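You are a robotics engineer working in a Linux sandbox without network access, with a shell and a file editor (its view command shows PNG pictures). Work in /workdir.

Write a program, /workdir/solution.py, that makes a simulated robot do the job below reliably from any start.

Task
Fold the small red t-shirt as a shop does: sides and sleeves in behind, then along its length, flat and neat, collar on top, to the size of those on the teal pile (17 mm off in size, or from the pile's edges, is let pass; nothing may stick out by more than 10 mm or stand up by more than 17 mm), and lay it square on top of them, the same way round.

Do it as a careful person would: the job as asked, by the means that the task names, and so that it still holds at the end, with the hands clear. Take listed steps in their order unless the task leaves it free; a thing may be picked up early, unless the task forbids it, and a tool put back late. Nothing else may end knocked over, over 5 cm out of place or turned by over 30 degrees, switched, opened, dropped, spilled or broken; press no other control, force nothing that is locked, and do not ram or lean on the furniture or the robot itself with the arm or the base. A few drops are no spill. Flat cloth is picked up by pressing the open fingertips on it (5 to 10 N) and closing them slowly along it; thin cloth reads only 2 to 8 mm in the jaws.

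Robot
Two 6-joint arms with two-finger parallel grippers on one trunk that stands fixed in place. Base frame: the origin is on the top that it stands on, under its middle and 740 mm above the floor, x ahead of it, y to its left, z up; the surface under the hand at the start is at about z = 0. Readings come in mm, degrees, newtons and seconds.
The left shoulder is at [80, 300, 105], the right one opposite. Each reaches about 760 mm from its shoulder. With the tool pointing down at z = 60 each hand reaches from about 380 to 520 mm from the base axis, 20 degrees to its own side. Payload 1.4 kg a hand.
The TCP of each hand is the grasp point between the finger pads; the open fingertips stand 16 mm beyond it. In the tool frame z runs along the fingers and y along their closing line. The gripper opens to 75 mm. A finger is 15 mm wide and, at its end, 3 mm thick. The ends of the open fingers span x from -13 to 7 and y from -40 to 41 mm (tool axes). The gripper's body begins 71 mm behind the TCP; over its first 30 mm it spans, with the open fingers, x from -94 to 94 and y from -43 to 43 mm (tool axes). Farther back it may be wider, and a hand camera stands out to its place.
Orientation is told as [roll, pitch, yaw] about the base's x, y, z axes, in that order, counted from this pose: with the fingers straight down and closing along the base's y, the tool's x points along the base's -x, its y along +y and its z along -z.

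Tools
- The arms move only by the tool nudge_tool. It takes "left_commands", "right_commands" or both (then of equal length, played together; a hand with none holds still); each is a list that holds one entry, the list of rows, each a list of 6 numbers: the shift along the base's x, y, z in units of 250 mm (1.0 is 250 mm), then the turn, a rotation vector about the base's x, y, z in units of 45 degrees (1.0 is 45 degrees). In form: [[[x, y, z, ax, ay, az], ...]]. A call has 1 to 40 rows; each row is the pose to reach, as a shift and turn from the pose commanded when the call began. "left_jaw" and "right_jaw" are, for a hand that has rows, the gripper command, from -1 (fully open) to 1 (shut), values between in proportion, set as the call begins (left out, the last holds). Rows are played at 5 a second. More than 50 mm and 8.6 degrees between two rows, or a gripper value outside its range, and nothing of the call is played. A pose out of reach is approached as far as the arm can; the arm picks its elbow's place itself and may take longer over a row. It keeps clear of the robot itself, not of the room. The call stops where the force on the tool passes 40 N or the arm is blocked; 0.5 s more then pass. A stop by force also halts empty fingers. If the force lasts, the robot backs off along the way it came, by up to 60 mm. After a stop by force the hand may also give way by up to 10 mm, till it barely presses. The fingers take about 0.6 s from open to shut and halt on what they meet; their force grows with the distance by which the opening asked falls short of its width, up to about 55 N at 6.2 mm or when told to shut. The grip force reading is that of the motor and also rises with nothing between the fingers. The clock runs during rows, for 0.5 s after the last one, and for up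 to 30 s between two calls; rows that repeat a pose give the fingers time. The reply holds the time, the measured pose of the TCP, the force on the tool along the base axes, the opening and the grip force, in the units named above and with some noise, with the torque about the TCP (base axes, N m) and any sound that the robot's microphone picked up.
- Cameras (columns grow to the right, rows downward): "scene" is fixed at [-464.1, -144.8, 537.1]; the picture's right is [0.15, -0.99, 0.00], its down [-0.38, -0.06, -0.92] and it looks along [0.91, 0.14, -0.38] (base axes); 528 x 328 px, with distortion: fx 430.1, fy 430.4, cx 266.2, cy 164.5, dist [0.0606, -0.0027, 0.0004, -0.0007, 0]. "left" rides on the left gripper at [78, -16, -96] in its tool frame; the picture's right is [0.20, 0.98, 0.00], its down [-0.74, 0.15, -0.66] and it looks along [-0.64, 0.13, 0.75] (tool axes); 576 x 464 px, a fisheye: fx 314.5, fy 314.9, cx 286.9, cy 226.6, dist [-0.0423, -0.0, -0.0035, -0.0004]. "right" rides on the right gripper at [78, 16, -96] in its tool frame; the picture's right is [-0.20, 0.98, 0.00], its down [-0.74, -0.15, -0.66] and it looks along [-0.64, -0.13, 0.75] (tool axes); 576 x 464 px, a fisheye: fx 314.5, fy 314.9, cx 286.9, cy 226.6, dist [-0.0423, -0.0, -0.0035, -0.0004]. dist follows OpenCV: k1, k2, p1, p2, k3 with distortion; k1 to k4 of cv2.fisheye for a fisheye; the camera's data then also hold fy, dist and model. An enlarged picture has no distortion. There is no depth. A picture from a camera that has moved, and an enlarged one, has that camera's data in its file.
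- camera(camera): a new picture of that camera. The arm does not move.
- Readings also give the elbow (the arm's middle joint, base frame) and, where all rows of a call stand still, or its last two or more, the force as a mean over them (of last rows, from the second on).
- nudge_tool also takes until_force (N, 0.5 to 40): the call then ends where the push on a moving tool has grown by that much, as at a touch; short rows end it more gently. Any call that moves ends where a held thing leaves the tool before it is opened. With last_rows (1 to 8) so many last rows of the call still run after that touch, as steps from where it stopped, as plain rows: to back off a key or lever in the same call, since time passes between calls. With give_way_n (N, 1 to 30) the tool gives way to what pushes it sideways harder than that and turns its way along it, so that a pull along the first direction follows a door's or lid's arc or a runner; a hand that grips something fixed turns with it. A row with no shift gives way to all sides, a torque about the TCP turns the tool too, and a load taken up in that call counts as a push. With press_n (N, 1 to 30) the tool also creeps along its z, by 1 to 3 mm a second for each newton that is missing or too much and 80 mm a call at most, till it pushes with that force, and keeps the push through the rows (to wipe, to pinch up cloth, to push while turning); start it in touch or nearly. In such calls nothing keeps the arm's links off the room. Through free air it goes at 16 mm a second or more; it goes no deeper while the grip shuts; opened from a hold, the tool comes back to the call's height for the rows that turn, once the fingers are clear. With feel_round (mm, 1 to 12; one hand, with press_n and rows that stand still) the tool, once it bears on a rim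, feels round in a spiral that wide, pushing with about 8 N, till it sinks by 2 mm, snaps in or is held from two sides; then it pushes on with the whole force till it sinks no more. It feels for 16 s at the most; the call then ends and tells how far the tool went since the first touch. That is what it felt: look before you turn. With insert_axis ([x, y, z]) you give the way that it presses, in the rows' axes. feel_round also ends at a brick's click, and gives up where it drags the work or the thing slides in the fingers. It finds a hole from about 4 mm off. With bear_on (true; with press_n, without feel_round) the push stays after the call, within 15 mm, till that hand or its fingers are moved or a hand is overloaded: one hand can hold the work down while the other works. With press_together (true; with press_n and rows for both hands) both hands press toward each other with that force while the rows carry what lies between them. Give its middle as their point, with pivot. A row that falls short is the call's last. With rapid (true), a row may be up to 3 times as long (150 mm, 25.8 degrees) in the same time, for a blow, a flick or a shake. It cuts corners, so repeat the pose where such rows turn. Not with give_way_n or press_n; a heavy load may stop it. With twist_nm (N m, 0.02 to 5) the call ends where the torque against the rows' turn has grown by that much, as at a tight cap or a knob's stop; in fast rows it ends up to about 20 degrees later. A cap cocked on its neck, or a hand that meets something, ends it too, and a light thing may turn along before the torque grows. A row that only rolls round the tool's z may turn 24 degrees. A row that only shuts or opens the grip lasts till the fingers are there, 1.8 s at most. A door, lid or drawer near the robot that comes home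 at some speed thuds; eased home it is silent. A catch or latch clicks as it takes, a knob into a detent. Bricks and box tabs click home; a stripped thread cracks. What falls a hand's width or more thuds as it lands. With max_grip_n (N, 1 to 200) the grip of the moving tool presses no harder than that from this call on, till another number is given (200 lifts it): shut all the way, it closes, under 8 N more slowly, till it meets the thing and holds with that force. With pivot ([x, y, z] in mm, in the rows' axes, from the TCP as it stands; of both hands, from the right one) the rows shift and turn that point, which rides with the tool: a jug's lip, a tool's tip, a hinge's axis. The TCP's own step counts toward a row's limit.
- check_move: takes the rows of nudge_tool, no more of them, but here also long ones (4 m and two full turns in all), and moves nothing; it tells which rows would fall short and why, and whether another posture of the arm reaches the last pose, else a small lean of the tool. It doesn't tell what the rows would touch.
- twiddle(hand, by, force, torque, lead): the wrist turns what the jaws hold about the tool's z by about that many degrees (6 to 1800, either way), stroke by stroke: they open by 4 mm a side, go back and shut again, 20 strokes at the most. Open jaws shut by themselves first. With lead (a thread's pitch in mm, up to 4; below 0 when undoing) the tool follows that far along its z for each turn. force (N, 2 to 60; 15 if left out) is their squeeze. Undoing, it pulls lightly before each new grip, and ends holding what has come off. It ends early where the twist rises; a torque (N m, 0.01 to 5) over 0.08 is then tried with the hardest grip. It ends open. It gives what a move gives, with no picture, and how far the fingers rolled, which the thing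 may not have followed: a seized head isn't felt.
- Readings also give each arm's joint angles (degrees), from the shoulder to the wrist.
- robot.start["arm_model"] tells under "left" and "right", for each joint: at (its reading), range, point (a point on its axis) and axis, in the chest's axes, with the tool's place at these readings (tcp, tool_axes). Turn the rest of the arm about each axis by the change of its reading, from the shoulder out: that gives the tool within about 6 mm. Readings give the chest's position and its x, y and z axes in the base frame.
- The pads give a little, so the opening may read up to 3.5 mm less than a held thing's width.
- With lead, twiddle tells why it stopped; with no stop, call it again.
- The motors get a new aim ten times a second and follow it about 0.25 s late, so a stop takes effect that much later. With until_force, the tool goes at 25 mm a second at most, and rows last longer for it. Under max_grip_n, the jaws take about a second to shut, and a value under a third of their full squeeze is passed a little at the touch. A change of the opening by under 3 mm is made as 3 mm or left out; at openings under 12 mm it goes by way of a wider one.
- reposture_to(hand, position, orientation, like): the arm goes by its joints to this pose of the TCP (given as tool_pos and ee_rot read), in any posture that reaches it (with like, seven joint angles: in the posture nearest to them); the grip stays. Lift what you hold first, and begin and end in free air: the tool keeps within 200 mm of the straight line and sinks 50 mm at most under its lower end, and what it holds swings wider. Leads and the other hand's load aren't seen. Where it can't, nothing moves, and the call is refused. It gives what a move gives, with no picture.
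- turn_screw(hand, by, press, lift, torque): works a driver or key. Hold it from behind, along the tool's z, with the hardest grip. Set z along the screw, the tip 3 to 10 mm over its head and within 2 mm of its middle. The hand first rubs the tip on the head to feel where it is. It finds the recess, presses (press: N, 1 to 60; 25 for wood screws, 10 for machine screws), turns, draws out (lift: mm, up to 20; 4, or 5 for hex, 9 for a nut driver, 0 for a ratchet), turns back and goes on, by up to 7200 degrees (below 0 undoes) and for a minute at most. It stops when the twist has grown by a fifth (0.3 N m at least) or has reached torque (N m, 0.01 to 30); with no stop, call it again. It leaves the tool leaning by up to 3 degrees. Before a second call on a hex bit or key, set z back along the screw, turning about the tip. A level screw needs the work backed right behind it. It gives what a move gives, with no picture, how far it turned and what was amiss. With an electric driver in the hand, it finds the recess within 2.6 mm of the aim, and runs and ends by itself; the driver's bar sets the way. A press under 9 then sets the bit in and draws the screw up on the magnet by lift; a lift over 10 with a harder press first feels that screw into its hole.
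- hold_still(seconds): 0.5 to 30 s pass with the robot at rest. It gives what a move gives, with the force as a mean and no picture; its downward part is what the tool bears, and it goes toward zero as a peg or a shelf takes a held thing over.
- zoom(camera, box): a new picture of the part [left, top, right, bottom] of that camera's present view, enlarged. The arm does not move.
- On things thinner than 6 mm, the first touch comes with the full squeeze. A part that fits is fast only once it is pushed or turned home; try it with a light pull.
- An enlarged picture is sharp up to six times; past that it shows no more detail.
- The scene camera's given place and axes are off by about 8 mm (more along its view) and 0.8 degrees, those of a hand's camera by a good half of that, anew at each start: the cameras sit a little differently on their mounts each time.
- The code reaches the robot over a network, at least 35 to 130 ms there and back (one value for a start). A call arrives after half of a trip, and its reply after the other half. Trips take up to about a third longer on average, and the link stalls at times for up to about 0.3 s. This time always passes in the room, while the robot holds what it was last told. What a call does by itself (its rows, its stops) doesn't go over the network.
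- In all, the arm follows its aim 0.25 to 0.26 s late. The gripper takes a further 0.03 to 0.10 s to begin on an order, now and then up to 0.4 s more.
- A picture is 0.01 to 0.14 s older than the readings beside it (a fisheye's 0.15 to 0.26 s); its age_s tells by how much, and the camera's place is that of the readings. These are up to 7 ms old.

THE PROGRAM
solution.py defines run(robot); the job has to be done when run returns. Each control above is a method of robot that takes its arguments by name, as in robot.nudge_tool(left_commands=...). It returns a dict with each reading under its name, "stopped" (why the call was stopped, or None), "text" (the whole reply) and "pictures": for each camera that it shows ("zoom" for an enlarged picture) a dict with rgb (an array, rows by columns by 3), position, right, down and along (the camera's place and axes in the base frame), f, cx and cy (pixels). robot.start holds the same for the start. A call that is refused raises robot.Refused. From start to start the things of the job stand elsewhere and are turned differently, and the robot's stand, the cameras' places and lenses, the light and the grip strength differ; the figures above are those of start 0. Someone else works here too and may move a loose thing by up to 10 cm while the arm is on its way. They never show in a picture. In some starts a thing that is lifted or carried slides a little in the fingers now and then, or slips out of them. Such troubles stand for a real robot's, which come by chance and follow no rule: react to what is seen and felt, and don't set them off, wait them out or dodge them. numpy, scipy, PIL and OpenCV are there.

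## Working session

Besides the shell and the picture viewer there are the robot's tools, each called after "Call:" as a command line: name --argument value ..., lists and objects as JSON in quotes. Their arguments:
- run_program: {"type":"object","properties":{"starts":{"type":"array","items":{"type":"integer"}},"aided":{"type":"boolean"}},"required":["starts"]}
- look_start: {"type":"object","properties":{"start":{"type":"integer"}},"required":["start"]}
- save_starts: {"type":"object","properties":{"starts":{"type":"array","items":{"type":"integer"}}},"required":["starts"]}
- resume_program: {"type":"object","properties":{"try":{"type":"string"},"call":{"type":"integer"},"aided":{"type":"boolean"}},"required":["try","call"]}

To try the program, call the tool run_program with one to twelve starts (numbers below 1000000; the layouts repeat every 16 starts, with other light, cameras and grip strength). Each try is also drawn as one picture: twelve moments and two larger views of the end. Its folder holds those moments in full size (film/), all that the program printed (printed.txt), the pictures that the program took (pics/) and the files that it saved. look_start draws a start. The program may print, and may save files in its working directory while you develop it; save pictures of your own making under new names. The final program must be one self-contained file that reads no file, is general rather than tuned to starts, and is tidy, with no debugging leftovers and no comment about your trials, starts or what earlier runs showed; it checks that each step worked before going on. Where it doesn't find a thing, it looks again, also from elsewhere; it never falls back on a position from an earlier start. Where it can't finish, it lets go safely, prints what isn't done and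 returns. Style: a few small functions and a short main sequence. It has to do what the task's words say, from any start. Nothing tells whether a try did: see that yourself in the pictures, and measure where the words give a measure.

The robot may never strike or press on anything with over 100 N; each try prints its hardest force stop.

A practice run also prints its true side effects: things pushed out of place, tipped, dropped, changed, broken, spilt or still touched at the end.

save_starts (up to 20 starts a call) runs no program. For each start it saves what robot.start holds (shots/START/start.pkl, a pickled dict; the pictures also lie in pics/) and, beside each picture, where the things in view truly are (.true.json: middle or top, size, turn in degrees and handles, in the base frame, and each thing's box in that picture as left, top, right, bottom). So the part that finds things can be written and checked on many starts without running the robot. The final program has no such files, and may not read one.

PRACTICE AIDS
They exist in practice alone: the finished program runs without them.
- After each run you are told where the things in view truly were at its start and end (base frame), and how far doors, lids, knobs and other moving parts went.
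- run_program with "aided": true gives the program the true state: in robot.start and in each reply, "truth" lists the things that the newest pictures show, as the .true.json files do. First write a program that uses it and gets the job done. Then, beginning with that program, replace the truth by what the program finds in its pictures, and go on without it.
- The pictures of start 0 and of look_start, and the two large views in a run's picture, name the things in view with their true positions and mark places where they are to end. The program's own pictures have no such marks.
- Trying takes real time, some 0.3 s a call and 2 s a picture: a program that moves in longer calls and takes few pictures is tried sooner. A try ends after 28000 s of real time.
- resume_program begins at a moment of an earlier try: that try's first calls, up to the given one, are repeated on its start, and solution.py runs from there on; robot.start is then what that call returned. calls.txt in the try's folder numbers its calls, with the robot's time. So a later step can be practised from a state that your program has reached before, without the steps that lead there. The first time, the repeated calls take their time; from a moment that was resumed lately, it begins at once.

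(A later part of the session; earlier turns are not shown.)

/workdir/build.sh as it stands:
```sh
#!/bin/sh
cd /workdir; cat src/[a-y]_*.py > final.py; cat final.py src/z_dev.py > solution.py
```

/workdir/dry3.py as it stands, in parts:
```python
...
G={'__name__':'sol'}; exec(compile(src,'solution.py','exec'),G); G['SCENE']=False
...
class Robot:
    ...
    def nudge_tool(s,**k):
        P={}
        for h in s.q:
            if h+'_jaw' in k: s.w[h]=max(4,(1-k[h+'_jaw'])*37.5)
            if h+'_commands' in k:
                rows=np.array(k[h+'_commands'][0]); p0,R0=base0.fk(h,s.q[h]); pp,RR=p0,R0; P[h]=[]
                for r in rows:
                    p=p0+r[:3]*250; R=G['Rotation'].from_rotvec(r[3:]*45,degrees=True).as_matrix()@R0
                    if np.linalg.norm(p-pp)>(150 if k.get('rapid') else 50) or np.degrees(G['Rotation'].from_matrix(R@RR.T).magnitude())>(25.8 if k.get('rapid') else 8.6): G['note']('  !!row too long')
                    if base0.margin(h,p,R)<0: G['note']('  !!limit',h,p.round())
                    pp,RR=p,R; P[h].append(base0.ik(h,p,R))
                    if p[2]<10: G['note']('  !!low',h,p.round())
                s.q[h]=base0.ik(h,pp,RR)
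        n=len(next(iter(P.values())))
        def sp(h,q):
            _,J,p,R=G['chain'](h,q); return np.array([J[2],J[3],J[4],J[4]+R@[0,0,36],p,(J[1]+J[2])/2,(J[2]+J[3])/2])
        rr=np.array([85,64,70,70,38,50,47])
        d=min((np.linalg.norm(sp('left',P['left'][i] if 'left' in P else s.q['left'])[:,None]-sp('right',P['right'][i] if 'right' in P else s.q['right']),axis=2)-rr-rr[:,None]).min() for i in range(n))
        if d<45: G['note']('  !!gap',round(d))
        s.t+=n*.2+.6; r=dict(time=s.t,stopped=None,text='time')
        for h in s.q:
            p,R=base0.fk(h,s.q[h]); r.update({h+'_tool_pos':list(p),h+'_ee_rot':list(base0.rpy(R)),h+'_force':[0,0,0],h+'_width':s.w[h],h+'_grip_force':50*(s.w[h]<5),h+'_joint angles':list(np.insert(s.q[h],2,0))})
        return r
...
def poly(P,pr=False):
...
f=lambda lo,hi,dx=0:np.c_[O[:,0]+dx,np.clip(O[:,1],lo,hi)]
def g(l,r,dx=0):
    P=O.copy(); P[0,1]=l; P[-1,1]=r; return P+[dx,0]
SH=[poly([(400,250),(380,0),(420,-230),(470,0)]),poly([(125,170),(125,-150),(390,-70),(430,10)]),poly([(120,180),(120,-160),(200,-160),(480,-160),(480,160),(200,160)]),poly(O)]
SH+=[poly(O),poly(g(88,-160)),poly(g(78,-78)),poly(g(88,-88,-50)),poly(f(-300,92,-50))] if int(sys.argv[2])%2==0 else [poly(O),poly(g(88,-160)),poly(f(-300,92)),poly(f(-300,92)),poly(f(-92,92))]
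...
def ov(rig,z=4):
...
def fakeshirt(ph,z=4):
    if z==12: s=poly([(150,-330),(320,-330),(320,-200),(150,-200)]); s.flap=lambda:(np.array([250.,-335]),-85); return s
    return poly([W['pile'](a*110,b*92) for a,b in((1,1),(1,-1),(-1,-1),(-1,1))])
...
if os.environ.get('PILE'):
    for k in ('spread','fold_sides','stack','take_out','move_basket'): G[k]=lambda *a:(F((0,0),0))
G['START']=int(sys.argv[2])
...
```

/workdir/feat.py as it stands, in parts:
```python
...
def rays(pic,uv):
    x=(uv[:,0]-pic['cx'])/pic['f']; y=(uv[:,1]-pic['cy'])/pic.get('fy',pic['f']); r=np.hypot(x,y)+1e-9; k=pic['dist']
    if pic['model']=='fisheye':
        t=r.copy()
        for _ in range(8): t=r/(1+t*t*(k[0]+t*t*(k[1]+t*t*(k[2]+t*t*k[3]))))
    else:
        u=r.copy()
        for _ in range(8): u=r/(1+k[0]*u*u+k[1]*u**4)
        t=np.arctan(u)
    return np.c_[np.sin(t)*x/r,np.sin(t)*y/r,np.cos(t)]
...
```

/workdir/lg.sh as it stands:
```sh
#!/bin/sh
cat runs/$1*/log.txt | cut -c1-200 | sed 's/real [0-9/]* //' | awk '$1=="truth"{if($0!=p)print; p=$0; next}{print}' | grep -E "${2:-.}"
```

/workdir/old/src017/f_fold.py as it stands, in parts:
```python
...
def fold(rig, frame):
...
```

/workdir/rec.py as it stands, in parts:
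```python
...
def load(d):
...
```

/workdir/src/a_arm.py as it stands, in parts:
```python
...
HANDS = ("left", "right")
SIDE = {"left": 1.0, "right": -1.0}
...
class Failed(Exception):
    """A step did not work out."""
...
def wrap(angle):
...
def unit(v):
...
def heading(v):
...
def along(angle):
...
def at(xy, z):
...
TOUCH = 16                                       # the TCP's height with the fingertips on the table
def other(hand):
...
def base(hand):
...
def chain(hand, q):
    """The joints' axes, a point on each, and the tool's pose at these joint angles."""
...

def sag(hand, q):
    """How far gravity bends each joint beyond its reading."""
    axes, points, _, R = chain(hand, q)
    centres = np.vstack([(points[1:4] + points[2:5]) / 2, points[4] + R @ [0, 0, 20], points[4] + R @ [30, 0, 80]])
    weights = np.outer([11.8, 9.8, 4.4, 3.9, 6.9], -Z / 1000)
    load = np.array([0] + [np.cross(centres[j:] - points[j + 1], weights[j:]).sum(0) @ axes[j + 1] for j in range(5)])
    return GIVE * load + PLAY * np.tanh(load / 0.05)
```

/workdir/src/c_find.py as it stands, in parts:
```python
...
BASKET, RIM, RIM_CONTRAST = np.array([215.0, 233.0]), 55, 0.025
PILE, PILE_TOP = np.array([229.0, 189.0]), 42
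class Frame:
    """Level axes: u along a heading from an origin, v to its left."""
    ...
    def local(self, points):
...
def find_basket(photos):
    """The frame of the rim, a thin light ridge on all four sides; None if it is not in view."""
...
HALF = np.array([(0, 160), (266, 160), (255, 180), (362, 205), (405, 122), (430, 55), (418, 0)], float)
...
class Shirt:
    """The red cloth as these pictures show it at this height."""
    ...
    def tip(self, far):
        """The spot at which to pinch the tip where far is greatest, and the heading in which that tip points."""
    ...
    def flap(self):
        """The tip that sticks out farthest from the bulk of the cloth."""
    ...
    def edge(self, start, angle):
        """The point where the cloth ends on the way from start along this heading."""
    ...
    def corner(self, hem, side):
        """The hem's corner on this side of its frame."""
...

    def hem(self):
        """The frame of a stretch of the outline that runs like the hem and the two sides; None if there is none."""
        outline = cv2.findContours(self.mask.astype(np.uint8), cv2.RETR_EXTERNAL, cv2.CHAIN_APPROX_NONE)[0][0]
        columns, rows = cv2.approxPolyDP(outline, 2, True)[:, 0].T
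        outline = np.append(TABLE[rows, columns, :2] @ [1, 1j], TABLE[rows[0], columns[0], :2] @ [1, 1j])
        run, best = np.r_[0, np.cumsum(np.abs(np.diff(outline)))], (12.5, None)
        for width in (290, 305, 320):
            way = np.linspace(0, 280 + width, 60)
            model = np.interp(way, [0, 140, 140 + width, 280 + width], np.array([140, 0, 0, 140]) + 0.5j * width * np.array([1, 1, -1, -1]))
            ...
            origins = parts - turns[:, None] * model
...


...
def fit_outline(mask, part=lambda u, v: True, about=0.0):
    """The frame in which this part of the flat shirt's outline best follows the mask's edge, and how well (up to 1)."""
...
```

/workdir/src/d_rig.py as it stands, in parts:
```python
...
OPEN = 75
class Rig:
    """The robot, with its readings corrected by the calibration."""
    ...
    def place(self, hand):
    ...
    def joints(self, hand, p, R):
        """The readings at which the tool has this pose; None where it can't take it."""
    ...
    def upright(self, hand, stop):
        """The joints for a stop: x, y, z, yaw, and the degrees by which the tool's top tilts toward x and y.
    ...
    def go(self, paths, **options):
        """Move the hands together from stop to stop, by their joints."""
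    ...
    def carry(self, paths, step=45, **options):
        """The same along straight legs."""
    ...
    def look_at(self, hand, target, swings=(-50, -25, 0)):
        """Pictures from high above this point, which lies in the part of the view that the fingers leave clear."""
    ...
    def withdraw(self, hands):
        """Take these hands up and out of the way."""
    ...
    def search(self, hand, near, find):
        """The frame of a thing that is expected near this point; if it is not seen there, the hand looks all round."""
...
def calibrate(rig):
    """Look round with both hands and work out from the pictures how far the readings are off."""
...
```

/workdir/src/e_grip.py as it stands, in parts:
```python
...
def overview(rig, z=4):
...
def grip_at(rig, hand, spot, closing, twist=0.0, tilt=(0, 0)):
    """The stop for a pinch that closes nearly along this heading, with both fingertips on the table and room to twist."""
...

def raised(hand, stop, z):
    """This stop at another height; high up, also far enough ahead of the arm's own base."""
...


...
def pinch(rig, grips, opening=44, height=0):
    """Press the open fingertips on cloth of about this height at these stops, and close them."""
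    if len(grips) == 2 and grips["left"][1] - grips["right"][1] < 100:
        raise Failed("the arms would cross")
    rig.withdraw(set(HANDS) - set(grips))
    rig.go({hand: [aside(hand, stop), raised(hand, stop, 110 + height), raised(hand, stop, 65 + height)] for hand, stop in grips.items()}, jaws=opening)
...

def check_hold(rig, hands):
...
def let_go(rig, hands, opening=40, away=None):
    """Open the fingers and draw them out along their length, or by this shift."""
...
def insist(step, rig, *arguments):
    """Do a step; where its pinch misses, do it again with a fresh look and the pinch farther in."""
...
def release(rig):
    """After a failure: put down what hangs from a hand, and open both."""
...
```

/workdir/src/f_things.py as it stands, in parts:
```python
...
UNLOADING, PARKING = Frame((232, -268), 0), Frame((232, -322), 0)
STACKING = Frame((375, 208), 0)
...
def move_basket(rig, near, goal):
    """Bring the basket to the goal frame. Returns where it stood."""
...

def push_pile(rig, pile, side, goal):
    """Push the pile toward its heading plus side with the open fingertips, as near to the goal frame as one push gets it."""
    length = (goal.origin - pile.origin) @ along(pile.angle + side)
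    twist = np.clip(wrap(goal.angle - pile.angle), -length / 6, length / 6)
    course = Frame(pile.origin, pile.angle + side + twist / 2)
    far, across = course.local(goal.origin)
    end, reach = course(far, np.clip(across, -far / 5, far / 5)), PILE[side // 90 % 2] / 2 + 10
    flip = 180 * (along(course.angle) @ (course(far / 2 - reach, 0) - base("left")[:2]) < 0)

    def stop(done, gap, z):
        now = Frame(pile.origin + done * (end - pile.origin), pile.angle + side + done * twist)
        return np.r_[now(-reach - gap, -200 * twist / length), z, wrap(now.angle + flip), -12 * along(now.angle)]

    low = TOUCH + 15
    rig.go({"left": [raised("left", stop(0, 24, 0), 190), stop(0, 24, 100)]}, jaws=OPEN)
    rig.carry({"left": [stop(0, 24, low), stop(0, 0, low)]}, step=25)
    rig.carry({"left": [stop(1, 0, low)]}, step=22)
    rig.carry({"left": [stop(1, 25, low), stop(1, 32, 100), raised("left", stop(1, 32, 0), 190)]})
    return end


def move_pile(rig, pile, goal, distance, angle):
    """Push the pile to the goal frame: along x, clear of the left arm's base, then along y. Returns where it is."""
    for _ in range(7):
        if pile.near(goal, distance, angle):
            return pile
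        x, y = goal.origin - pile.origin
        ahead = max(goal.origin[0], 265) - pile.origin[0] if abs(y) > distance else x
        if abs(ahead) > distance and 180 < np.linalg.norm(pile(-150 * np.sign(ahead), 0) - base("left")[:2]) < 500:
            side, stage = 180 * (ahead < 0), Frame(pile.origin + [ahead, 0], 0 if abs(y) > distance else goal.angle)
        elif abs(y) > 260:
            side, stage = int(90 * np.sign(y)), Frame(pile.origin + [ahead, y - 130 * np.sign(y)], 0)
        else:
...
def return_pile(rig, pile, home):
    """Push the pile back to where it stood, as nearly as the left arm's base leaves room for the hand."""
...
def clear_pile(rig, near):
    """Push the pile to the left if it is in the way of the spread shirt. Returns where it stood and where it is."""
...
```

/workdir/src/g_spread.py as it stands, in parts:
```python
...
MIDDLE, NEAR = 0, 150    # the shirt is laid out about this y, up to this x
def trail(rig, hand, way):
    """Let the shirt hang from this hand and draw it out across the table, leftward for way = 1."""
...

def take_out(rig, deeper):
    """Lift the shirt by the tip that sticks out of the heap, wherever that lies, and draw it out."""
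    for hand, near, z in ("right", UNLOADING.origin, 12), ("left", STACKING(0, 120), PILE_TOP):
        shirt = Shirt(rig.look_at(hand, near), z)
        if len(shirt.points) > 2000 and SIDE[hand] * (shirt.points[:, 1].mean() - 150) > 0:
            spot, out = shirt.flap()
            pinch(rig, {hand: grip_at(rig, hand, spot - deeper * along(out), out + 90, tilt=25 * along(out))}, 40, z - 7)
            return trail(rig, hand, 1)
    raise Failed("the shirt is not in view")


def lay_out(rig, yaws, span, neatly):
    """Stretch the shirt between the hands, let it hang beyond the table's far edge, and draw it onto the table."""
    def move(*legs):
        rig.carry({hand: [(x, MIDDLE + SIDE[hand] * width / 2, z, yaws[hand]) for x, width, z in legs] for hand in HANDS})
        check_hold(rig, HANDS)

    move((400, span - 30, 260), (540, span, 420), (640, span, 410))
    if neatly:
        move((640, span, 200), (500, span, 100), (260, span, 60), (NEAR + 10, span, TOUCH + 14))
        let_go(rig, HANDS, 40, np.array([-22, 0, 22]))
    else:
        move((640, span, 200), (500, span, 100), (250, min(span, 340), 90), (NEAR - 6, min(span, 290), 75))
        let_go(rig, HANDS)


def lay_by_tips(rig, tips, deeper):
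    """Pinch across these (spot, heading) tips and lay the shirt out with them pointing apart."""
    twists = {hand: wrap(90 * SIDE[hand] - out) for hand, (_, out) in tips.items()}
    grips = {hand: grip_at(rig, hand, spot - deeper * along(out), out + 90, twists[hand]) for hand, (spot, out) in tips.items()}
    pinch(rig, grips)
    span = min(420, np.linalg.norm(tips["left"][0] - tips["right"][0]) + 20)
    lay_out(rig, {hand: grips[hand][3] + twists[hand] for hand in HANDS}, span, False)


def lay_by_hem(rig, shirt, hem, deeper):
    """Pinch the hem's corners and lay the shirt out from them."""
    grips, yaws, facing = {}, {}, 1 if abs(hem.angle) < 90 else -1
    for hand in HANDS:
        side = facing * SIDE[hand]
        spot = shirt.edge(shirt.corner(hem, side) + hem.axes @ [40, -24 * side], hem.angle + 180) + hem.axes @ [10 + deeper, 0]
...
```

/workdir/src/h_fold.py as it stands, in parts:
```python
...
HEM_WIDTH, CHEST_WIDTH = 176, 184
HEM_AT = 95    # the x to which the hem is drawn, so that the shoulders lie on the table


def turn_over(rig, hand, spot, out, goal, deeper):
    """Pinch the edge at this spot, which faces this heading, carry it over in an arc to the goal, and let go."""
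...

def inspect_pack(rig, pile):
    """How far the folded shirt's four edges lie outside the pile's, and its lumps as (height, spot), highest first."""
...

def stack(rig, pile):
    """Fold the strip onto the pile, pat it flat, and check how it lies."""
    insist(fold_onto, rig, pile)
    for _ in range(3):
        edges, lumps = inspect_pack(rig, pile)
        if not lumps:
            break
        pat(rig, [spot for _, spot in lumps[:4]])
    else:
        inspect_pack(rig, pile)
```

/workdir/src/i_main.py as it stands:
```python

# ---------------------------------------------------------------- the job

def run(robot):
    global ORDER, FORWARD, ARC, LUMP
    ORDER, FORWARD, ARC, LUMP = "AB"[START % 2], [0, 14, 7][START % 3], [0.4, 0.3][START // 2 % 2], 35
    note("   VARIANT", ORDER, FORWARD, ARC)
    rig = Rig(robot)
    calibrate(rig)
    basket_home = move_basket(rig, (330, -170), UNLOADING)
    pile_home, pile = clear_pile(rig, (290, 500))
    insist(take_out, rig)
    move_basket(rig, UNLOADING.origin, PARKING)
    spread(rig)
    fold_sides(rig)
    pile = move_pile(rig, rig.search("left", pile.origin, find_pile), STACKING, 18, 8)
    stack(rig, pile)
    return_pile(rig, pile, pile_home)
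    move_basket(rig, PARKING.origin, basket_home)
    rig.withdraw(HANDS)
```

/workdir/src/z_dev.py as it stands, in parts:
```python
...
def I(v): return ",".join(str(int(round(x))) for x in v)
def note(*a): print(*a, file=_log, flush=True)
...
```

```bash
cd /workdir && mkdir -p old/src027 && cp src/* old/src027/
python3 - <<'EOF'
import re
def sub(f,a,b,n=1):
    s=open('src/'+f).read(); assert a in s,(f,a); open('src/'+f,'w').write(s.replace(a,b,n))
sub('a_arm.py','''def sag(hand, q):''','''def clearance(joints):
    """The room between the two arms, each taken as a row of balls from elbow to wrist."""
    radii, balls = np.array([85, 64, 70, 70]), []
    for hand in HANDS:
        _, points, _, R = chain(hand, joints[hand])
        balls.append(np.vstack([points[2:5], points[4] + R @ [0, 0, 36]]))
    return (np.linalg.norm(balls[0][:, None] - balls[1], axis=2) - radii - radii[:, None]).min()


def sag(hand, q):''')
sub('c_find.py','''    def hem(self):''','''    def axis(self):
        """The frame of the line that runs away from the robot along the middle of the folded cloth."""
        x = self.points[:, 0]
        slope = np.polyfit(*self.points[np.abs(x - x.mean()) < 0.35 * np.ptp(x)].T, 1)[0]
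        return Frame(self.points.mean(0), heading([1, slope]))

    def hem(self):''')
sub('e_grip.py','''    if len(grips) == 2 and grips["left"][1] - grips["right"][1] < 100:
        raise Failed("the arms would cross")
''','')
sub('e_grip.py','''def raised(hand, stop, z):''','''def grip_pair(rig, grip):
    """Both hands' stops grip(hand, lean), with the least lean that keeps the arms apart."""
    for lean in 8, 16, 23, 30:
        grips = {hand: grip(hand, lean) for hand in HANDS}
        if grips["left"][1] - grips["right"][1] > 100 and clearance({hand: rig.upright(hand, grips[hand]) for hand in HANDS}) > 55:
            return grips
    raise Failed("the arms would meet")


def raised(hand, stop, z):''')
# pile pushes
s=open('src/f_things.py').read(); a=s.index('def push_pile'); b=s.index('def move_pile')
s=s[:a]+'''def push_pile(rig, pile, side, goal):
    """Push the pile's lowest shirt toward its heading plus side with the open fingertips, as near to the goal frame as one push gets it."""
    hand = HANDS[bool(side > 0 and pile.origin[1] < 130)]
    length = min((goal.origin - pile.origin) @ along(pile.angle + side), 600 if hand == "left" else 190 - pile.origin[1])
    twist = np.clip(wrap(goal.angle - pile.angle), -length / 6, length / 6)
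    course = Frame(pile.origin, pile.angle + side + twist / 2)
    end = course(length, np.clip(course.local(goal.origin)[1], -length / 5, length / 5))
    reach = PILE[side // 90 % 2] / 2 + 9
    flip = 180 * (along(course.angle) @ (course(length / 2 - reach, 0) - base(hand)[:2]) < 0)

    def stop(done, gap, z):
        now = Frame(pile.origin + done * (end - pile.origin), pile.angle + side + done * twist)
        return np.r_[now(-reach - gap, -200 * twist / length), z, wrap(now.angle + flip), -17 * along(now.angle)]

    low = TOUCH + 4
    rig.withdraw([other(hand)])
    rig.go({hand: [raised(hand, stop(0, 26, 0), 190), stop(0, 26, 100)]}, jaws=OPEN)
    rig.carry({hand: [stop(0, 24, low + 4), stop(0, 8, low)]}, step=25)
    for done in np.linspace(0, 1, int(length // 110) + 2)[1:]:
        rig.carry({hand: [stop(done, 0, low)]}, step=22)
    rig.carry({hand: [stop(1, 25, low + 4), stop(1, 36, 100), raised(hand, stop(1, 36, 0), 190)]})
    return end


'''+s[b:]
open('src/f_things.py','w').write(s)

s=open('src/g_spread.py').read(); a=s.index('def take_out')
s=s[:a]+'''def take_out(rig, deeper):
    """Lift the shirt by the tip that sticks out of the heap, clear of the basket's wall, and draw it out."""
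    photos = rig.look_at("right", UNLOADING.origin)
    basket, shirt = find_basket(photos) or UNLOADING, Shirt(photos, 20)
    if len(shirt.points) < 2000:
        raise Failed("the shirt is not in the basket")
    spot, out = shirt.flap()
    room = BASKET / 2 - 46 - deeper
    spot = basket(*np.clip(basket.local(spot), -room, room))
    pinch(rig, {"right": grip_at(rig, "right", spot, out + 90, tilt=25 * along(out))}, 40, 5)
    trail(rig, "right", 1)


def lay_out(rig, yaws, neatly):
    """Draw the shirt taut between the hands, let it hang beyond the table's far edge, and draw it onto the table."""
    def move(*legs):
        rig.carry({hand: [(x, MIDDLE + SIDE[hand] * width / 2, z, yaws[hand], 0, SIDE[hand] * np.clip((330 - width) / 3, 0, 25))
                          for x, width, z in legs] for hand in HANDS})
        check_hold(rig, HANDS)
        return np.linalg.norm(rig.place("left") - rig.place("right"))

    span = np.clip(np.linalg.norm(rig.place("left") - rig.place("right")) - 15, 230, 420)
    span = move((400, span, 260), (560, span, 420))
    for _ in range(7):
        before, span = span, move((560, span + 44, 420))
        if span < before + 24:
            break
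    note("   TAUT", round(before), round(span))
    span = 0.98 * span - 6
    legs = (640, span, 410), (640, span, 200), (500, span, 100)
    if neatly:
        move(*legs, (260, span, 60), (NEAR + 10, min(span, 310), TOUCH + 14))
        let_go(rig, HANDS, 40, np.array([-22, 0, 22]))
    else:
        move(*legs, (300, min(span, 440), 110), (NEAR - 6, min(span, 290), 75))
        let_go(rig, HANDS)


def lay_by_tips(rig, tips, deeper):
    """Pinch across these (spot, heading) tips and lay the shirt out with them pointing apart."""
    twists = {hand: wrap(90 * SIDE[hand] - out) for hand, (_, out) in tips.items()}

    def grip(hand, lean):
        spot, out = tips[hand]
        return grip_at(rig, hand, spot - deeper * along(out), out + 90, twists[hand], (lean - 8) * along(out))

    grips = grip_pair(rig, grip)
    pinch(rig, grips)
    lay_out(rig, {hand: grips[hand][3] + twists[hand] for hand in HANDS}, False)


def lay_by_hem(rig, shirt, hem, deeper):
    """Pinch the hem's corners and lay the shirt out from them."""
    facing = 1 if abs(hem.angle) < 90 else -1
    twist = wrap(90 - 90 * facing - hem.angle)

    def grip(hand, lean):
        side = facing * SIDE[hand]
        spot = shirt.edge(shirt.corner(hem, side) + hem.axes @ [40, -24 * side], hem.angle + 180) + hem.axes @ [10 + deeper, 0]
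        return grip_at(rig, hand, spot, hem.angle, twist, hem.axes @ [-6, lean * side])

    grips = grip_pair(rig, grip)
    pinch(rig, grips, 28 + 2 * deeper)
    lay_out(rig, {hand: grips[hand][3] + twist for hand in HANDS}, True)


def draw_out(rig, shirt, hand, deeper):
    """Lift the shirt by its outermost tip on this hand's side, so that it untwists, and draw it out leftward."""
    spot, out = shirt.tip(shirt.points @ along(100 * SIDE[hand]))
    pinch(rig, {hand: grip_at(rig, hand, spot - deeper * along(out), out + 90)})
    trail(rig, hand, 1)


def better_hold(rig, past, deeper):
    """One step toward a flat shirt. The past steps, and this one, are "drawn out", "by tips", "by hem", "stuck" or "flat"."""
    shirt = overview(rig)
    fit, frame = fit_outline(shirt.mask)
    hem = None if past[-1] == "drawn out" else frame if fit > 0.45 else shirt.hem()
    note("   FIT", past[-1], round(fit, 2), hem and I([*hem.origin, hem.angle]), shirt.shows_print, len(shirt.points) * 4)
    if fit > 0.45 and shirt.shows_print or past[-1] == "stuck":
        draw_out(rig, shirt, HANDS[bool(shirt.points[:, 1].mean() < 120)], deeper)
    elif fit > 0.85 - 0.04 * past[-4:-1].count("by hem") and abs(frame.angle) < 10 and abs(frame.origin[0] - NEAR) < 30:
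        return "flat"
    elif hem and abs(abs(hem.angle) - 90) > 45 and past[-4:] != 4 * ["by hem"]:
        lay_by_hem(rig, shirt, hem, deeper)
        return "by hem"
    elif "drawn out" not in past[-4:]:
        draw_out(rig, shirt, "left", deeper)
    else:
        if hem or past[-1] == "drawn out":
            longest = max(range(45, 136, 5), key=lambda angle: np.ptp(shirt.points @ along(angle)))
            tips = {hand: shirt.tip(SIDE[hand] * shirt.points @ along(longest)) for hand in HANDS}
        else:
            tips, apex = {hand: shirt.tip(shirt.points @ along(115 * SIDE[hand])) for hand in HANDS}, shirt.tip(shirt.points[:, 0])
            tips[min(HANDS, key=lambda hand: np.linalg.norm(tips[hand][0] - apex[0]))] = apex
        lay_by_tips(rig, tips, deeper)
        return "by tips"
    return "drawn out"


def spread(rig):
    """Lay the shirt out again and again by better corners till it lies flat, face down, with its hem toward the robot."""
    past = ["drawn out"]
    for _ in range(SPREADS):
        try:
            past.append(insist(better_hold, rig, past))
        except Failed as failure:
            note("   FAILED", failure)
            past.append("drawn out" if release(rig) else "stuck")
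        if past[-1] == "flat":
            return
    raise Failed("the shirt would not lie flat")
'''
open('src/g_spread.py','w').write(s)

s=open('src/h_fold.py').read(); a=s.index('def turn_over'); b=s.index('def inspect_pack')
s=s[:a]+'''def turn_over(rig, hand, spot, out, goal, opening):
    """Pinch the edge at this spot, which faces this heading, carry it over in an arc to the goal, and let go."""
    inward = (4 - opening / 2) * along(out)
    pinch(rig, {hand: grip_at(rig, hand, spot + inward, out, tilt=6 * along(out))}, opening)
    start, (yaw, *tilt) = rig.place(hand)[:2], rig.aim[hand]
    way = goal - start + (opening / 2 - 12) * along(out)
    path = [(*start + way * (1 - np.cos(np.pi * k)) / 2, TOUCH + 14 * k + 0.35 * np.linalg.norm(way) * np.sin(np.pi * k),
             yaw, *tilt + 41 * k * unit(way)) for k in np.linspace(0, 1, 9)[1:]]
    rig.carry({hand: path}, step=32)
    rig.carry({hand: path[-1:]})
    check_hold(rig, [hand])
    let_go(rig, [hand], 28, at(35 * unit(way), 18))


def fold_line(shirt, frame, side, u, width):
    """The v at which the fold on this side is to lie: half the width from the middle, or all of it from the first fold."""
    if side > 0:
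        return width / 2
    return np.mean([frame.local(shirt.edge(frame(u + more, 0), frame.angle + 90))[1] for more in (-20, 0, 20)]) - width


def fold_corner(rig, frame, side, deeper):
    shirt, p = overview(rig, 5), V[side]
    out = frame.angle + 90 * side
    spot = shirt.edge(frame(p["hem_u"], 100 * side), out)
    u, v = frame.local(spot)
    line = side * V["hem"] / 2
    note("   CORNER", "spot", I([u, v]), "line", round(line))
    if abs(side * v - HALF[0, 1]) > 25:
        raise Failed("the shirt has shifted")
    turn_over(rig, HANDS[side < 0], spot, out, frame(u + p["hem_du"], 2 * line - v), 28 + 2 * deeper)


def fold_sleeve(rig, frame, side, deeper):
    shirt, p = overview(rig, 5), V[side]
    out = frame.angle + 105 * side
    spot = shirt.edge(frame(p["u"] + 17, 130 * side), out)
    u, v = frame.local(spot)
    line = side * V["chest"] / 2
    note("   SLEEVE", "spot", I([u, v]), "line", round(line))
    turn_over(rig, HANDS[side < 0], spot, out, frame(u + p["du"], 2 * line - side * max(abs(v), 185)), p["open"] + 2 * deeper)


def pinch_end(rig, way, opening, deeper):
    """Pinch both corners of the far end (way = 1) or the near end (way = -1).

    Returns the frame between the hands, half their distance, and the length of the cloth.
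    """
    shirt = overview(rig, 8)
    frame = shirt.axis()
    u, v = frame.local(shirt.points).T
    grips, last = {}, (way * u).max()
    note("   STRIP", I([np.ptp(u), np.ptp(v)]), I(frame.origin), round(frame.angle), "edges", *[I([v[abs(u - a) < 3].max(), v[abs(u - a) < 3].min()]) for a in np.linspace(u.min() + 25, u.max() - 45, 6)])
    length = np.ptp(u)
    for hand in HANDS:
        s = SIDE[hand]
        v = s * max(s * frame.local(shirt.edge(frame(way * (last - 50), 0), frame.angle + 90 * s))[1] - 13 - deeper, 66)
        u = frame.local(shirt.edge(frame(way * (last - 80), v - 8 * s), frame.angle + 90 - 90 * way))[0] - way * (opening / 2 - 7 + deeper)
        grips[hand] = grip_at(rig, hand, frame(u, v), frame.angle, tilt=frame.axes @ [6 * way, 28 * s])
    pinch(rig, grips, opening + deeper, 6)
    left, right = (rig.place(hand)[:2] for hand in HANDS)
    return Frame((left + right) / 2, frame.angle), np.linalg.norm(left - right) / 2, length


def sweep(rig, frame, half, legs, step=32):
    """Carry both hands, half their distance to either side of the frame's u axis, through these (u, z, lean toward u)."""
    rig.carry({hand: [(*frame(u, SIDE[hand] * half), z, rig.aim[hand][0], *frame.axes @ [lean, 33 * SIDE[hand]]) for u, z, lean in legs]
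               for hand in HANDS}, step=step)
    check_hold(rig, HANDS)


def draw_in(rig, deeper):
    """Draw the shirt toward the robot by its folded hem."""
    half = pinch_end(rig, -1, 30, deeper)[1] + 5
    for _ in range(2):
        sweep(rig, Frame((HEM_AT, MIDDLE), 0), half, [(10, TOUCH + 14, -3)], 20)
    let_go(rig, HANDS, 30)


def fold_sides(rig):
    frame = fit_outline(overview(rig).mask)[1]
    for side in 1, -1:
        insist(fold_corner, rig, frame, side)
        insist(fold_sleeve, rig, frame, side)
    insist(draw_in, rig)


# ---------------------------------------------------------------- onto the pile

def fold_across(rig, deeper):
    """Roll the upper half over the lower one, by its shoulders."""
    hold, half, length = pinch_end(rig, 1, 40, deeper)
    end = 2 * (V["pack"] - length) + 72
    sweep(rig, hold, half + 8, [(-20, 55, 0), (-90, V["arc"], -8), (end + 60, V["arc"], -20), (end, 50, -20)])
    sweep(rig, hold, half + 8, [(end, 46, -20)])
    let_go(rig, HANDS, 28, at(-22 * along(hold.angle), 16))


def draw_onto(rig, pile, deeper):
    """Take the folded shirt by its fold and draw it up onto the pile, which stands just beyond."""
    hold, half, length = pinch_end(rig, 1, 32, deeper)
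    sweep(rig, hold, half + 6, [(0, 60, 0), (12, PILE_TOP + 42, 0)], 25)
    for legs in [(-80, 45, 0), (length / 2 - 25, 40, 0)], [(length / 2 - 8, 32, 0)], [(length / 2 - 8, 30, 0)]:
        sweep(rig, pile, half + 6, [(u, PILE_TOP + z, lean) for u, z, lean in legs], 22)
    let_go(rig, HANDS, 28, at(8 * along(pile.angle), 30))


def fold_onto(rig, pile, deeper):
    """Lift the strip by its shoulders, lay its lower half on the pile going away, and bring the collar back over the hem."""
    hold, half, _ = pinch_end(rig, 1, 40, deeper)
    half += 8
    sweep(rig, hold, half, [(-30, 120, 0), (-130, 300, 0), (-170, 480, 0)])
    for legs in ([(-70, 460, 0)], [(-75, 410, 0), (30, 325, 0)], [(140, 240, 0), (130, 215, 0)],
                 [(40, 150, -10), (-43, 70, -25)], [(-68, 42, -30)], [(-68, 42, -30)]):
        sweep(rig, pile, half, [(u, PILE_TOP + z, lean) for u, z, lean in legs], 25)
    let_go(rig, HANDS, 28, at(-35 * along(pile.angle), 18))


'''+s[b:]
a=s.index('def stack(')
s=s[:a]+'''def stack(rig, pile):
    """Fold the strip, bring the pile up to it, and lay it on top. Returns where the pile is."""
    if V["way"] == "Z":
        pile = move_pile(rig, rig.search("left", pile.origin, find_pile), STACKING, 25, 8)
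        insist(fold_onto, rig, pile)
    else:
        insist(fold_across, rig)
        shirt = overview(rig, 12)
        pack = shirt.axis()
        goal = Frame(pack(pack.local(shirt.points)[:, 0].max() + 40 + PILE[0] / 2, 0), pack.angle)
        note("   GOAL", I([*goal.origin, goal.angle]))
        pile = move_pile(rig, rig.search("left", pile.origin, find_pile), goal, 14, 6)
        insist(draw_onto, rig, pile)
    inspect_pack(rig, pile)
    return pile
'''
s=s.replace('HEM_AT = 95','HEM_AT = 72')
open('src/h_fold.py','w').write(s)
open('src/i_main.py','w').write('''

# ---------------------------------------------------------------- the job

SPREADS, LUMP = 9, 35
V = {"way": "D", "pack": 224, "arc": 70, "hem": 170, "chest": 176,
     1: dict(hem_u=40, hem_du=0, u=290, du=10, open=28), -1: dict(hem_u=40, hem_du=0, u=313, du=25, open=44)}


def run(robot):
    rig = Rig(robot)
    calibrate(rig)
    basket_home = move_basket(rig, (330, -170), UNLOADING)
    pile_home, pile = clear_pile(rig, (290, 500))
    insist(take_out, rig)
    move_basket(rig, UNLOADING.origin, PARKING)
    spread(rig)
    fold_sides(rig)
    pile = stack(rig, pile)
    return_pile(rig, pile, pile_home)
    move_basket(rig, PARKING.origin, basket_home)
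    rig.withdraw(HANDS)
''')
s=open('dry3.py').read()
a=s.index("SH=[poly("); b=s.index("def ov(")
s=s[:a]+'''R=lambda a,b,w:poly([(a,w),(b,w),(b,-w),(a,-w)])
SH=[poly([(400,250),(380,0),(420,-230),(470,0)]),poly([(125,170),(125,-150),(390,-70),(430,10)]),poly([(120,180),(120,-160),(200,-160),(480,-160),(480,160),(200,160)]),poly(O)]
SH+=[poly(O),poly(O),poly(g(88,-160)),poly(f(-300,88)),poly(f(-300,88)),poly(f(-88,88)),poly(f(-88,88,-66))]
if os.environ.get('WAY'): G['V']['way']=os.environ['WAY']
SH+=[R(72,296,92)]*2
if os.environ.get('PILE'): SH=SH[-3:]
'''+s[b:]
s=s.replace("if z==12: s=poly","if z==20: s=poly").replace("('spread','fold_sides','stack','take_out','move_basket')","('spread','fold_sides','fold_onto','take_out','move_basket','fold_across','draw_onto')")
s=s.replace("        if d<45: G['note']('  !!gap',round(d))","""        if d<45: G['note']('  !!gap',round(d),G['_where']())
        for h in P:
            for q in P[h]:
                _,J,p,R=G['chain'](h,q); B=p+np.array([[a,b,c] for a in np.linspace(-94,94,9) for b in(-43,0,43) for c in(-71,-101)])@R.T
                if np.hypot(B[:,0],B[:,1]).min()<38: G['note']('  !!pole',h,round(np.hypot(B[:,0],B[:,1]).min()),G['_where']()); break""")
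s=s.replace("s.q[h]=base0.ik(h,pp,RR)","s.q[h]=base0.ik(h,pp,RR) if not(abs(p0[0]-560)<25 and p0[2]>380 and len(rows)<3 and abs(p0[1])>(140 if len(SH)==10 else 235)) else s.q[h]")
open('dry3.py','w').write(s)
EOF
./build.sh; python3 dry3.py 8 2 | cut -c1-150
```

```text
  !!pole left 35 fold_sides/insist/draw_in/sweep
  !!pole left 35 fold_sides/insist/draw_in/sweep
  !!pole left 35 fold_sides/insist/draw_in/let_go/let_go
  !!gap 33 fold_sides/insist/draw_in/let_go/let_go
  !!pole left 34 fold_sides/insist/draw_in/let_go/let_go
  !!push 0 254,532,17 -> 444,531,0 back 17,17 side 5
  !!push -90 444,531,0 -> 450,130,0 back -2,17 side 20
  !!push -90 450,130,0 -> 450,0,0 back 17,17 side 1
  !!push 90 450,0,0 -> 412,190,0 back 17,17 side 1
  !!push 90 412,190,0 -> 370,402,0 back 15,17 side 3
  !!push 180 370,402,0 -> 265,402,0 back -4,16 side 5
  !!push 90 265,402,0 -> 254,532,11 back 17,17 side 3
```

```bash
cd /workdir && cat > ed.py <<'EOF'
def sub(f,a,b,n=1):
    s=open('/workdir/src/'+f).read(); assert a in s,(f,a); open('/workdir/src/'+f,'w').write(s.replace(a,b,n))
def cut(f,a,b,new):
    s=open('/workdir/src/'+f).read(); i=s.index(a); j=s.index(b,i) if b else len(s); open('/workdir/src/'+f,'w').write(s[:i]+new+s[j:])
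EOF
python3 - <<'EOF'
from ed import *
sub('f_things.py','''        ahead = max(goal.origin[0], 265) - pile.origin[0] if abs(y) > distance else x
''','''        ahead = np.clip(goal.origin[0], 265, 365 if pile.origin[1] > 400 else 500) - pile.origin[0] if abs(y) > distance else x
''')
sub('f_things.py','''        elif abs(y) > 260:
            side, stage = int(90 * np.sign(y)), Frame(pile.origin + [ahead, y - 130 * np.sign(y)], 0)''','''        elif abs(y) > 290:
            side, stage = int(90 * np.sign(y)), Frame(goal.origin - [0, (150 if y > 0 else 215) * np.sign(y)], 0)''')
sub('f_things.py','for _ in range(7):\n        if pile.near','for _ in range(8):\n        if pile.near')
sub('h_fold.py','frame(u, SIDE[hand] * half), z','frame(u, SIDE[hand] * max(half, 74)), z')
sub('h_fold.py','- 13 - deeper, 66)','- 13 - deeper, 72)')
EOF
cat > src/y_exp.py <<'EOF'


def resumed(robot, folder):
    rig = Rig(robot)
    with open(f"/workdir/runs/{folder}/recs.pkl", "rb") as f:
        while True:
            r = pickle.load(f)
            if "errors" in r and "calib" not in r["where"]:
                rig.errors = r["errors"]
                return rig


def run(robot):
    rig = resumed(robot, "027_start35")
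    fold_sides(rig)
    home = rig.search("left", (290, 500), find_pile)
    pile = stack(rig, home)
    return_pile(rig, pile, home)
    inspect_pack(rig, rig.search("left", home.origin, find_pile))
EOF
mv src/y_exp.py /tmp/; ./build.sh; for l in 0 1 2 3 4 5 6 7 8 9 10 11 12 13 14 15; do echo $l $(PILE=1 python3 dry3.py 8 $l | sed 's/!!push//;s/back/b/;s/side/s/' | tr -s ' \n' ' '| cut -c1-420); done; mv /tmp/y_exp.py src/; ./build.sh
```

```text
0 EXC Failed('the pile would not move') 0 255,566,31 -> 349,586,15 b 17,17 s 4 0 349,586,15 -> 365,586,13 b 17,17 s 1 -90 365,586,13 -> 497,172,0 b 2,17 s 16 -90 497,172,0 -> 531,0,0 b 17,17 s 1 0 531,0,0 -> 656,0,0 b 17,25 s 5 !!low right [618. 59. 10.] 90 656,0,0 -> 618,190,0 b 24,36 s 27 90 618,190,0 -> 573,416,0 b 2,17 s 34 90 573,416,0 -> 516,558,21 b 16,21 s 15 90 516,558,21 -> 461,645,21 b 16,17 s 7 EXC Failed('
1 EXC Failed('the pile would not move') 90 290,379,-29 -> 332,455,-15 b 17,17 s 4 0 332,455,-15 -> 365,454,-9 b 17,17 s 2 -90 365,454,-9 -> 387,263,0 b 12,16 s 4 0 387,263,0 -> 500,263,0 b 0,18 s 3 -90 500,263,0 -> 553,0,0 b 17,19 s 6 0 553,0,0 -> 656,0,0 b 17,25 s 5 !!low right [618. 59. 10.] 90 656,0,0 -> 618,190,0 b 24,36 s 27 90 618,190,0 -> 613,383,-19 b 3,16 s 32 -90 613,383,-19 -> 556,286,-19 b -12,5 s 37 EXC Fa
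2 EXC Failed('the pile would not move') 0 254,532,17 -> 361,531,0 b 17,17 s 4 -90 361,531,0 -> 425,215,0 b 5,17 s 10 0 425,215,0 -> 500,215,0 b 17,18 s 0 -90 500,215,0 -> 543,0,0 b 17,18 s 4 0 543,0,0 -> 656,0,0 b 17,25 s 5 !!low right [618. 59. 10.] 90 656,0,0 -> 618,190,0 b 24,36 s 27 90 618,190,0 -> 580,382,0 b 2,16 s 34 90 580,382,0 -> 535,528,11 b 16,18 s 10 90 535,528,11 -> 512,584,11 b 17,17 s 4 EXC Failed('the
3 EXC Failed('the pile would not move') -90 376,454,-12 -> 393,276,0 b 9,16 s 6 0 393,276,0 -> 500,276,0 b 0,18 s 2 -90 500,276,0 -> 555,0,0 b 17,19 s 6 0 555,0,0 -> 656,0,0 b 17,25 s 5 !!low right [618. 59. 10.] 90 656,0,0 -> 618,190,0 b 24,36 s 27 90 618,190,0 -> 584,457,-8 b 2,17 s 34 -90 584,457,-8 -> 573,426,-8 b -8,-1 s 35 EXC Failed('the pile would not move') ['run:1160', 'run:1110', 'return_pile:782', 'move_pil
4 EXC Failed('the pile would not move') 0 213,532,-24 -> 355,529,-1 b 16,17 s 7 -90 355,529,-1 -> 414,219,0 b 5,17 s 10 0 414,219,0 -> 500,219,0 b 17,18 s 0 -90 500,219,0 -> 544,0,0 b 17,18 s 4 0 544,0,0 -> 656,0,0 b 17,25 s 5 !!low right [618. 59. 10.] 90 656,0,0 -> 618,190,0 b 24,36 s 27 90 618,190,0 -> 580,382,0 b 2,16 s 34 90 580,382,0 -> 571,535,-16 b 16,17 s 6 -90 571,535,-16 -> 526,448,-16 b -25,-5 s 36 EXC Fail
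5 EXC Failed('the pile would not move') 0 317,529,-3 -> 365,529,0 b 17,17 s 1 -90 365,529,0 -> 428,215,0 b 5,17 s 10 0 428,215,0 -> 500,215,0 b 17,18 s 0 -90 500,215,0 -> 543,0,0 b 17,18 s 4 0 543,0,0 -> 656,0,0 b 17,25 s 5 !!low right [618. 59. 10.] 90 656,0,0 -> 618,190,0 b 24,36 s 27 90 618,190,0 -> 581,379,0 b 2,16 s 34 90 581,379,0 -> 553,530,-2 b 16,17 s 7 -90 553,530,-2 -> 551,521,-2 b -11,-5 s 36 EXC Failed('th
6 EXC Failed('the pile would not move') -90 366,617,15 -> 518,170,0 b -2,17 s 20 -90 518,170,0 -> 552,0,0 b 17,19 s 6 0 552,0,0 -> 656,0,0 b 17,25 s 5 !!low right [618. 59. 10.] 90 656,0,0 -> 618,190,0 b 24,36 s 27 90 618,190,0 -> 563,467,0 b 2,17 s 34 90 563,467,0 -> 520,614,10 b 17,20 s 7 90 520,614,10 -> 509,642,10 b 17,19 s 6 EXC Failed('the pile would not move') ['run:1160', 'run:1110', 'return_pile:782', 'move_pi
7 EXC Failed('the pile would not move') 0 229,484,-17 -> 361,485,0 b 16,17 s 6 -90 361,485,0 -> 415,215,0 b 10,17 s 7 0 415,215,0 -> 500,215,0 b 17,18 s 0 -90 500,215,0 -> 543,0,0 b 17,18 s 4 0 543,0,0 -> 656,0,0 b 17,25 s 5 !!low right [618. 59. 10.] 90 656,0,0 -> 618,190,0 b 24,36 s 27 90 618,190,0 -> 590,334,0 b 2,15 s 34 90 590,334,0 -> 575,486,-11 b 15,17 s 9 -90 575,486,-11 -> 548,422,-11 b -15,-2 s 36 EXC Failed
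8 EXC Failed('the pile would not move') 0 214,612,18 -> 360,611,0 b 16,17 s 5 -90 360,611,0 -> 439,215,0 b -11,17 s 19 0 439,215,0 -> 500,215,0 b 17,18 s 0 -90 500,215,0 -> 543,0,0 b 17,18 s 4 0 543,0,0 -> 656,0,0 b 17,25 s 5 !!low right [618. 59. 10.] 90 656,0,0 -> 618,190,0 b 24,36 s 27 90 618,190,0 -> 564,462,0 b 2,17 s 34 90 564,462,0 -> 519,608,12 b 17,20 s 7 90 519,608,12 -> 493,667,12 b 18,19 s 7 EXC Failed('the
9 EXC Failed('the pile would not move') 0 293,492,-26 -> 358,481,-15 b 17,17 s 4 -90 358,481,-15 -> 370,299,0 b 6,16 s 6 -90 370,299,0 -> 387,215,0 b 17,17 s 1 0 387,215,0 -> 500,215,0 b 17,18 s 0 -90 500,215,0 -> 543,0,0 b 17,18 s 4 0 543,0,0 -> 656,0,0 b 17,25 s 5 !!low right [618. 59. 10.] 90 656,0,0 -> 618,190,0 b 24,36 s 27 90 618,190,0 -> 588,342,0 b 2,15 s 34 90 588,342,0 -> 581,495,-17 b 16,17 s 7 -90 581,495,-
10 EXC Failed('the pile would not move') -90 366,503,-5 -> 407,239,0 b 7,17 s 8 0 407,239,0 -> 500,239,0 b 17,18 s 0 -90 500,239,0 -> 548,0,0 b 17,19 s 6 0 548,0,0 -> 656,0,0 b 17,25 s 5 !!low right [618. 59. 10.] 90 656,0,0 -> 618,190,0 b 24,36 s 27 90 618,190,0 -> 586,353,0 b 2,16 s 34 90 586,353,0 -> 560,504,-3 b 15,17 s 10 -90 560,504,-3 -> 557,492,-3 b -9,-4 s 34 EXC Failed('the pile would not move') ['run:1160', '
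11 EXC Failed('the pile would not move') 0 282,559,6 -> 365,559,0 b 17,17 s 1 -90 365,559,0 -> 433,215,0 b 0,17 s 13 0 433,215,0 -> 500,215,0 b 17,18 s 0 -90 500,215,0 -> 543,0,0 b 17,18 s 4 0 543,0,0 -> 656,0,0 b 17,25 s 5 !!low right [618. 59. 10.] 90 656,0,0 -> 618,190,0 b 24,36 s 27 90 618,190,0 -> 575,409,0 b 2,17 s 34 90 575,409,0 -> 539,558,4 b 16,18 s 7 90 539,558,4 -> 534,577,4 b 17,18 s 4 EXC Failed('the pile
12 EXC Failed('the pile would not move') 0 245,495,-27 -> 353,482,-9 b 16,17 s 6 -90 353,482,-9 -> 379,264,0 b 9,16 s 6 -90 379,264,0 -> 432,0,0 b 17,17 s 1 0 432,0,0 -> 656,0,0 b 17,25 s 5 !!low right [618. 59. 10.] 90 656,0,0 -> 618,190,0 b 24,36 s 27 90 618,190,0 -> 587,345,0 b 2,15 s 34 90 587,345,0 -> 581,498,-18 b 16,17 s 7 -90 581,498,-18 -> 528,403,-18 b -22,-2 s 35 EXC Failed('the pile would not move') ['run:11
13 EXC Failed('the pile would not move') 0 342,481,-6 -> 365,481,-2 b 17,17 s 2 -90 365,481,-2 -> 411,225,0 b 10,17 s 7 0 411,225,0 -> 500,225,0 b 17,18 s 0 -90 500,225,0 -> 545,0,0 b 17,18 s 4 0 545,0,0 -> 656,0,0 b 17,25 s 5 !!low right [618. 59. 10.] 90 656,0,0 -> 618,190,0 b 24,36 s 27 90 618,190,0 -> 590,331,0 b 2,15 s 34 90 590,331,0 -> 566,482,-4 b 15,17 s 10 -90 566,482,-4 -> 561,466,-4 b -6,-2 s 33 EXC Failed('
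14 EXC Failed('the pile would not move') 0 344,495,-25 -> 363,491,-22 b 17,17 s 2 -90 363,491,-22 -> 364,341,0 b 3,16 s 7 -90 364,341,0 -> 389,215,0 b 16,17 s 1 0 389,215,0 -> 500,215,0 b 17,18 s 0 -90 500,215,0 -> 543,0,0 b 17,18 s 4 0 543,0,0 -> 656,0,0 b 17,25 s 5 !!low right [618. 59. 10.] 90 656,0,0 -> 618,190,0 b 24,36 s 27 90 618,190,0 -> 587,345,0 b 2,15 s 34 90 587,345,0 -> 580,498,-17 b 16,17 s 7 -90 580,498,-
15 EXC Failed('the pile would not move') -90 363,583,-12 -> 391,279,0 b -11,16 s 13 0 391,279,0 -> 500,279,0 b 0,18 s 2 -90 500,279,0 -> 556,0,0 b 17,19 s 6 0 556,0,0 -> 656,0,0 b 17,25 s 5 !!low right [618. 59. 10.] 90 656,0,0 -> 618,190,0 b 24,36 s 27 90 618,190,0 -> 570,433,0 b 2,17 s 34 90 570,433,0 -> 550,585,-8 b 17,17 s 3 -90 550,585,-8 -> 541,558,-8 b -23,-15 s 37 EXC Failed('the pile would not move') ['run:1160
```

```bash
cd /workdir && python3 - <<'EOF'
from ed import *
sub('h_fold.py','''        note("   GOAL", I([*goal.origin, goal.angle]))
''','''        note("   GOAL", I([*goal.origin, goal.angle]))
        if goal.origin[0] > 480:
            raise Failed("the folded shirt leaves no room for the pile")
''')
EOF
sed -i 's/SH=SH\[-3:\]/SH=SH[-2:]/' dry3.py; mv src/y_exp.py /tmp/; ./build.sh; PILE=1 python3 dry3.py 8 3 | cut -c1-100; mv /tmp/y_exp.py src/; ./build.sh
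```

```text
  !!push -90 376,454,-12 -> 397,232,0 back 9,16 side 6
  !!push 0 397,232,0 -> 450,232,0 back 17,17 side 0
  !!push -90 450,232,0 -> 450,0,0 back 17,17 side 1
  !!push 90 450,0,0 -> 412,190,0 back 17,17 side 1
  !!push 90 412,190,0 -> 378,457,-8 back 15,17 side 3
```

Call:
resume_program --try "027_start35" --call 181 --aided true

```text
start 35: the program ran to its end; ended at 439 s after 80 calls; force stops 0; side effects: none; picture: runs/028_start35/film.png
truly, at the start (base frame, mm): small red t-shirt middle [306.0, -200.0, 43.0], its own corners (two of the hem, then the upper outer ends) [[335.0, -179.0, 8.0], [305.0, -231.0, 7.0], [299.0, -295.0, 7.0], [285.0, -138.0, 7.0]], the middle of its top edge [290.0, -229.0, 59.0], 17% lying open; shallow washing basket middle [306.0, -211.0, 28.0], turned 70.0 degrees; folded teal t-shirt middle [376.0, 454.0, 31.0], turned 78.0 degrees; folded teal t-shirt middle [379.0, 466.0, 10.0], turned 76.0 degrees
truly, at the end (base frame, mm): small red t-shirt middle [343.0, 11.0, 9.0], its own corners (two of the hem, then the upper outer ends) [[128.0, 3.0, 10.0], [131.0, 20.0, 13.0], [463.0, 16.0, 5.0], [462.0, 24.0, 26.0]], the middle of its top edge [541.0, 14.0, 2.0], 50% lying open; shallow washing basket middle [232.0, -328.0, 28.0], turned 91.0 degrees; folded teal t-shirt middle [376.0, 454.0, 31.0], turned 78.0 degrees
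EXC Failed('the left arm stopped short of [222. 153. 171.]')
```

```bash
cd /workdir; grep -E "CORNER|SLEEVE|STRIP" runs/028_start35/log.txt; tail -12 runs/028_start35/log.txt | cut -c1-260 | sed 's/real [0-9/]* //;s/fold_sides.insist.//' | uniq; python3 story.py 028 fold 360 35
```

```text
   CORNER spot 40,158 line 85
   SLEEVE spot 294,180 line 88
   CORNER spot 40,-158 line -85
   SLEEVE spot 316,-182 line -88
   STRIP 437,190 360,12 2 edges 77,-77 85,-86 88,-88 95,-91 87,-86 76,-80
#71 t=431 draw_in/pinch_end/pinch/pinch/press n=4 | l 150,78,23 9,-28,-94 F-1,8,9 w30.2 g0 | r 154,-72,21 -10,-27,96 F-2,-5,8 w30.4 g0 
#72 t=434 draw_in/pinch_end/pinch/pinch n=1 | l 154,64,21 10,-31,-94 F-1,2,7 w1.6 g51 | r 159,-56,20 -11,-30,96 F0,-1,6 w1.9 g51 
   truth 165,9,18 163,13,15 494,23,5 493,32,26 neck 571,24,2 open 0.48 top 48.0
#75 t=436 draw_in/sweep n=6 | l 122,67,22 7,-31,-94 F2,-1,3 w1.6 g51 | r 117,-67,21 -9,-30,95 F0,-2,0 w1.9 g51 
   TEXT ["left hand out of reach, approached as far as the arm can: row 4 (row 4: the arm would meet the robot's body; short by 13.0 mm and 1.0 degrees)", "right hand out of reach, approached as far as the arm can: row 4 (row 4: the arm would meet the robot's 
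#76 t=437 draw_in/sweep n=3 | l 122,67,22 7,-31,-94 F1,0,1 w1.6 g51 | r 117,-67,21 -9,-30,95 F1,1,2 w1.9 g50 
   TEXT ["left hand out of reach, approached as far as the arm can: row 1 (row 1: the arm would meet the robot's body; short by 14.0 mm and 4.0 degrees)", "right hand out of reach, approached as far as the arm can: row 1 (row 1: the arm would meet the robot's 
   truth 125,4,9 129,17,14 463,16,5 462,24,26 neck 540,14,2 open 0.49 top 48.0
#79 t=438 draw_in/let_go/let_go n=1 | l 129,68,23 9,-31,-94 F3,-1,3 w29.3 g0 | r 123,-67,22 -11,-30,95 F2,2,2 w29.8 g0 
#80 t=439 draw_in/let_go/let_go n=7 | l 112,95,51 1,-32,-92 F0,-1,-1 w29.6 g0 | r 107,-96,40 -5,-30,95 F1,1,-2 w29.9 g0 
   TEXT ["left hand out of reach, approached as far as the arm can: row 2 (row 2: the arm would meet the robot's body; short by 21.0 mm and 0.0 degrees)", "right hand out of reach, approached as far as the arm can: row 2 (row 2: the arm would meet the robot's 
EXC Failed('the left arm stopped short of [222. 153. 171.]') ['run:1181', 'run:1129', 'fold_sides:1013', 'insist:677', 'draw_in:1005', 'let_go:1178', 'let_go:670', 'carry:550', 'go:541', 'follow:537']
```

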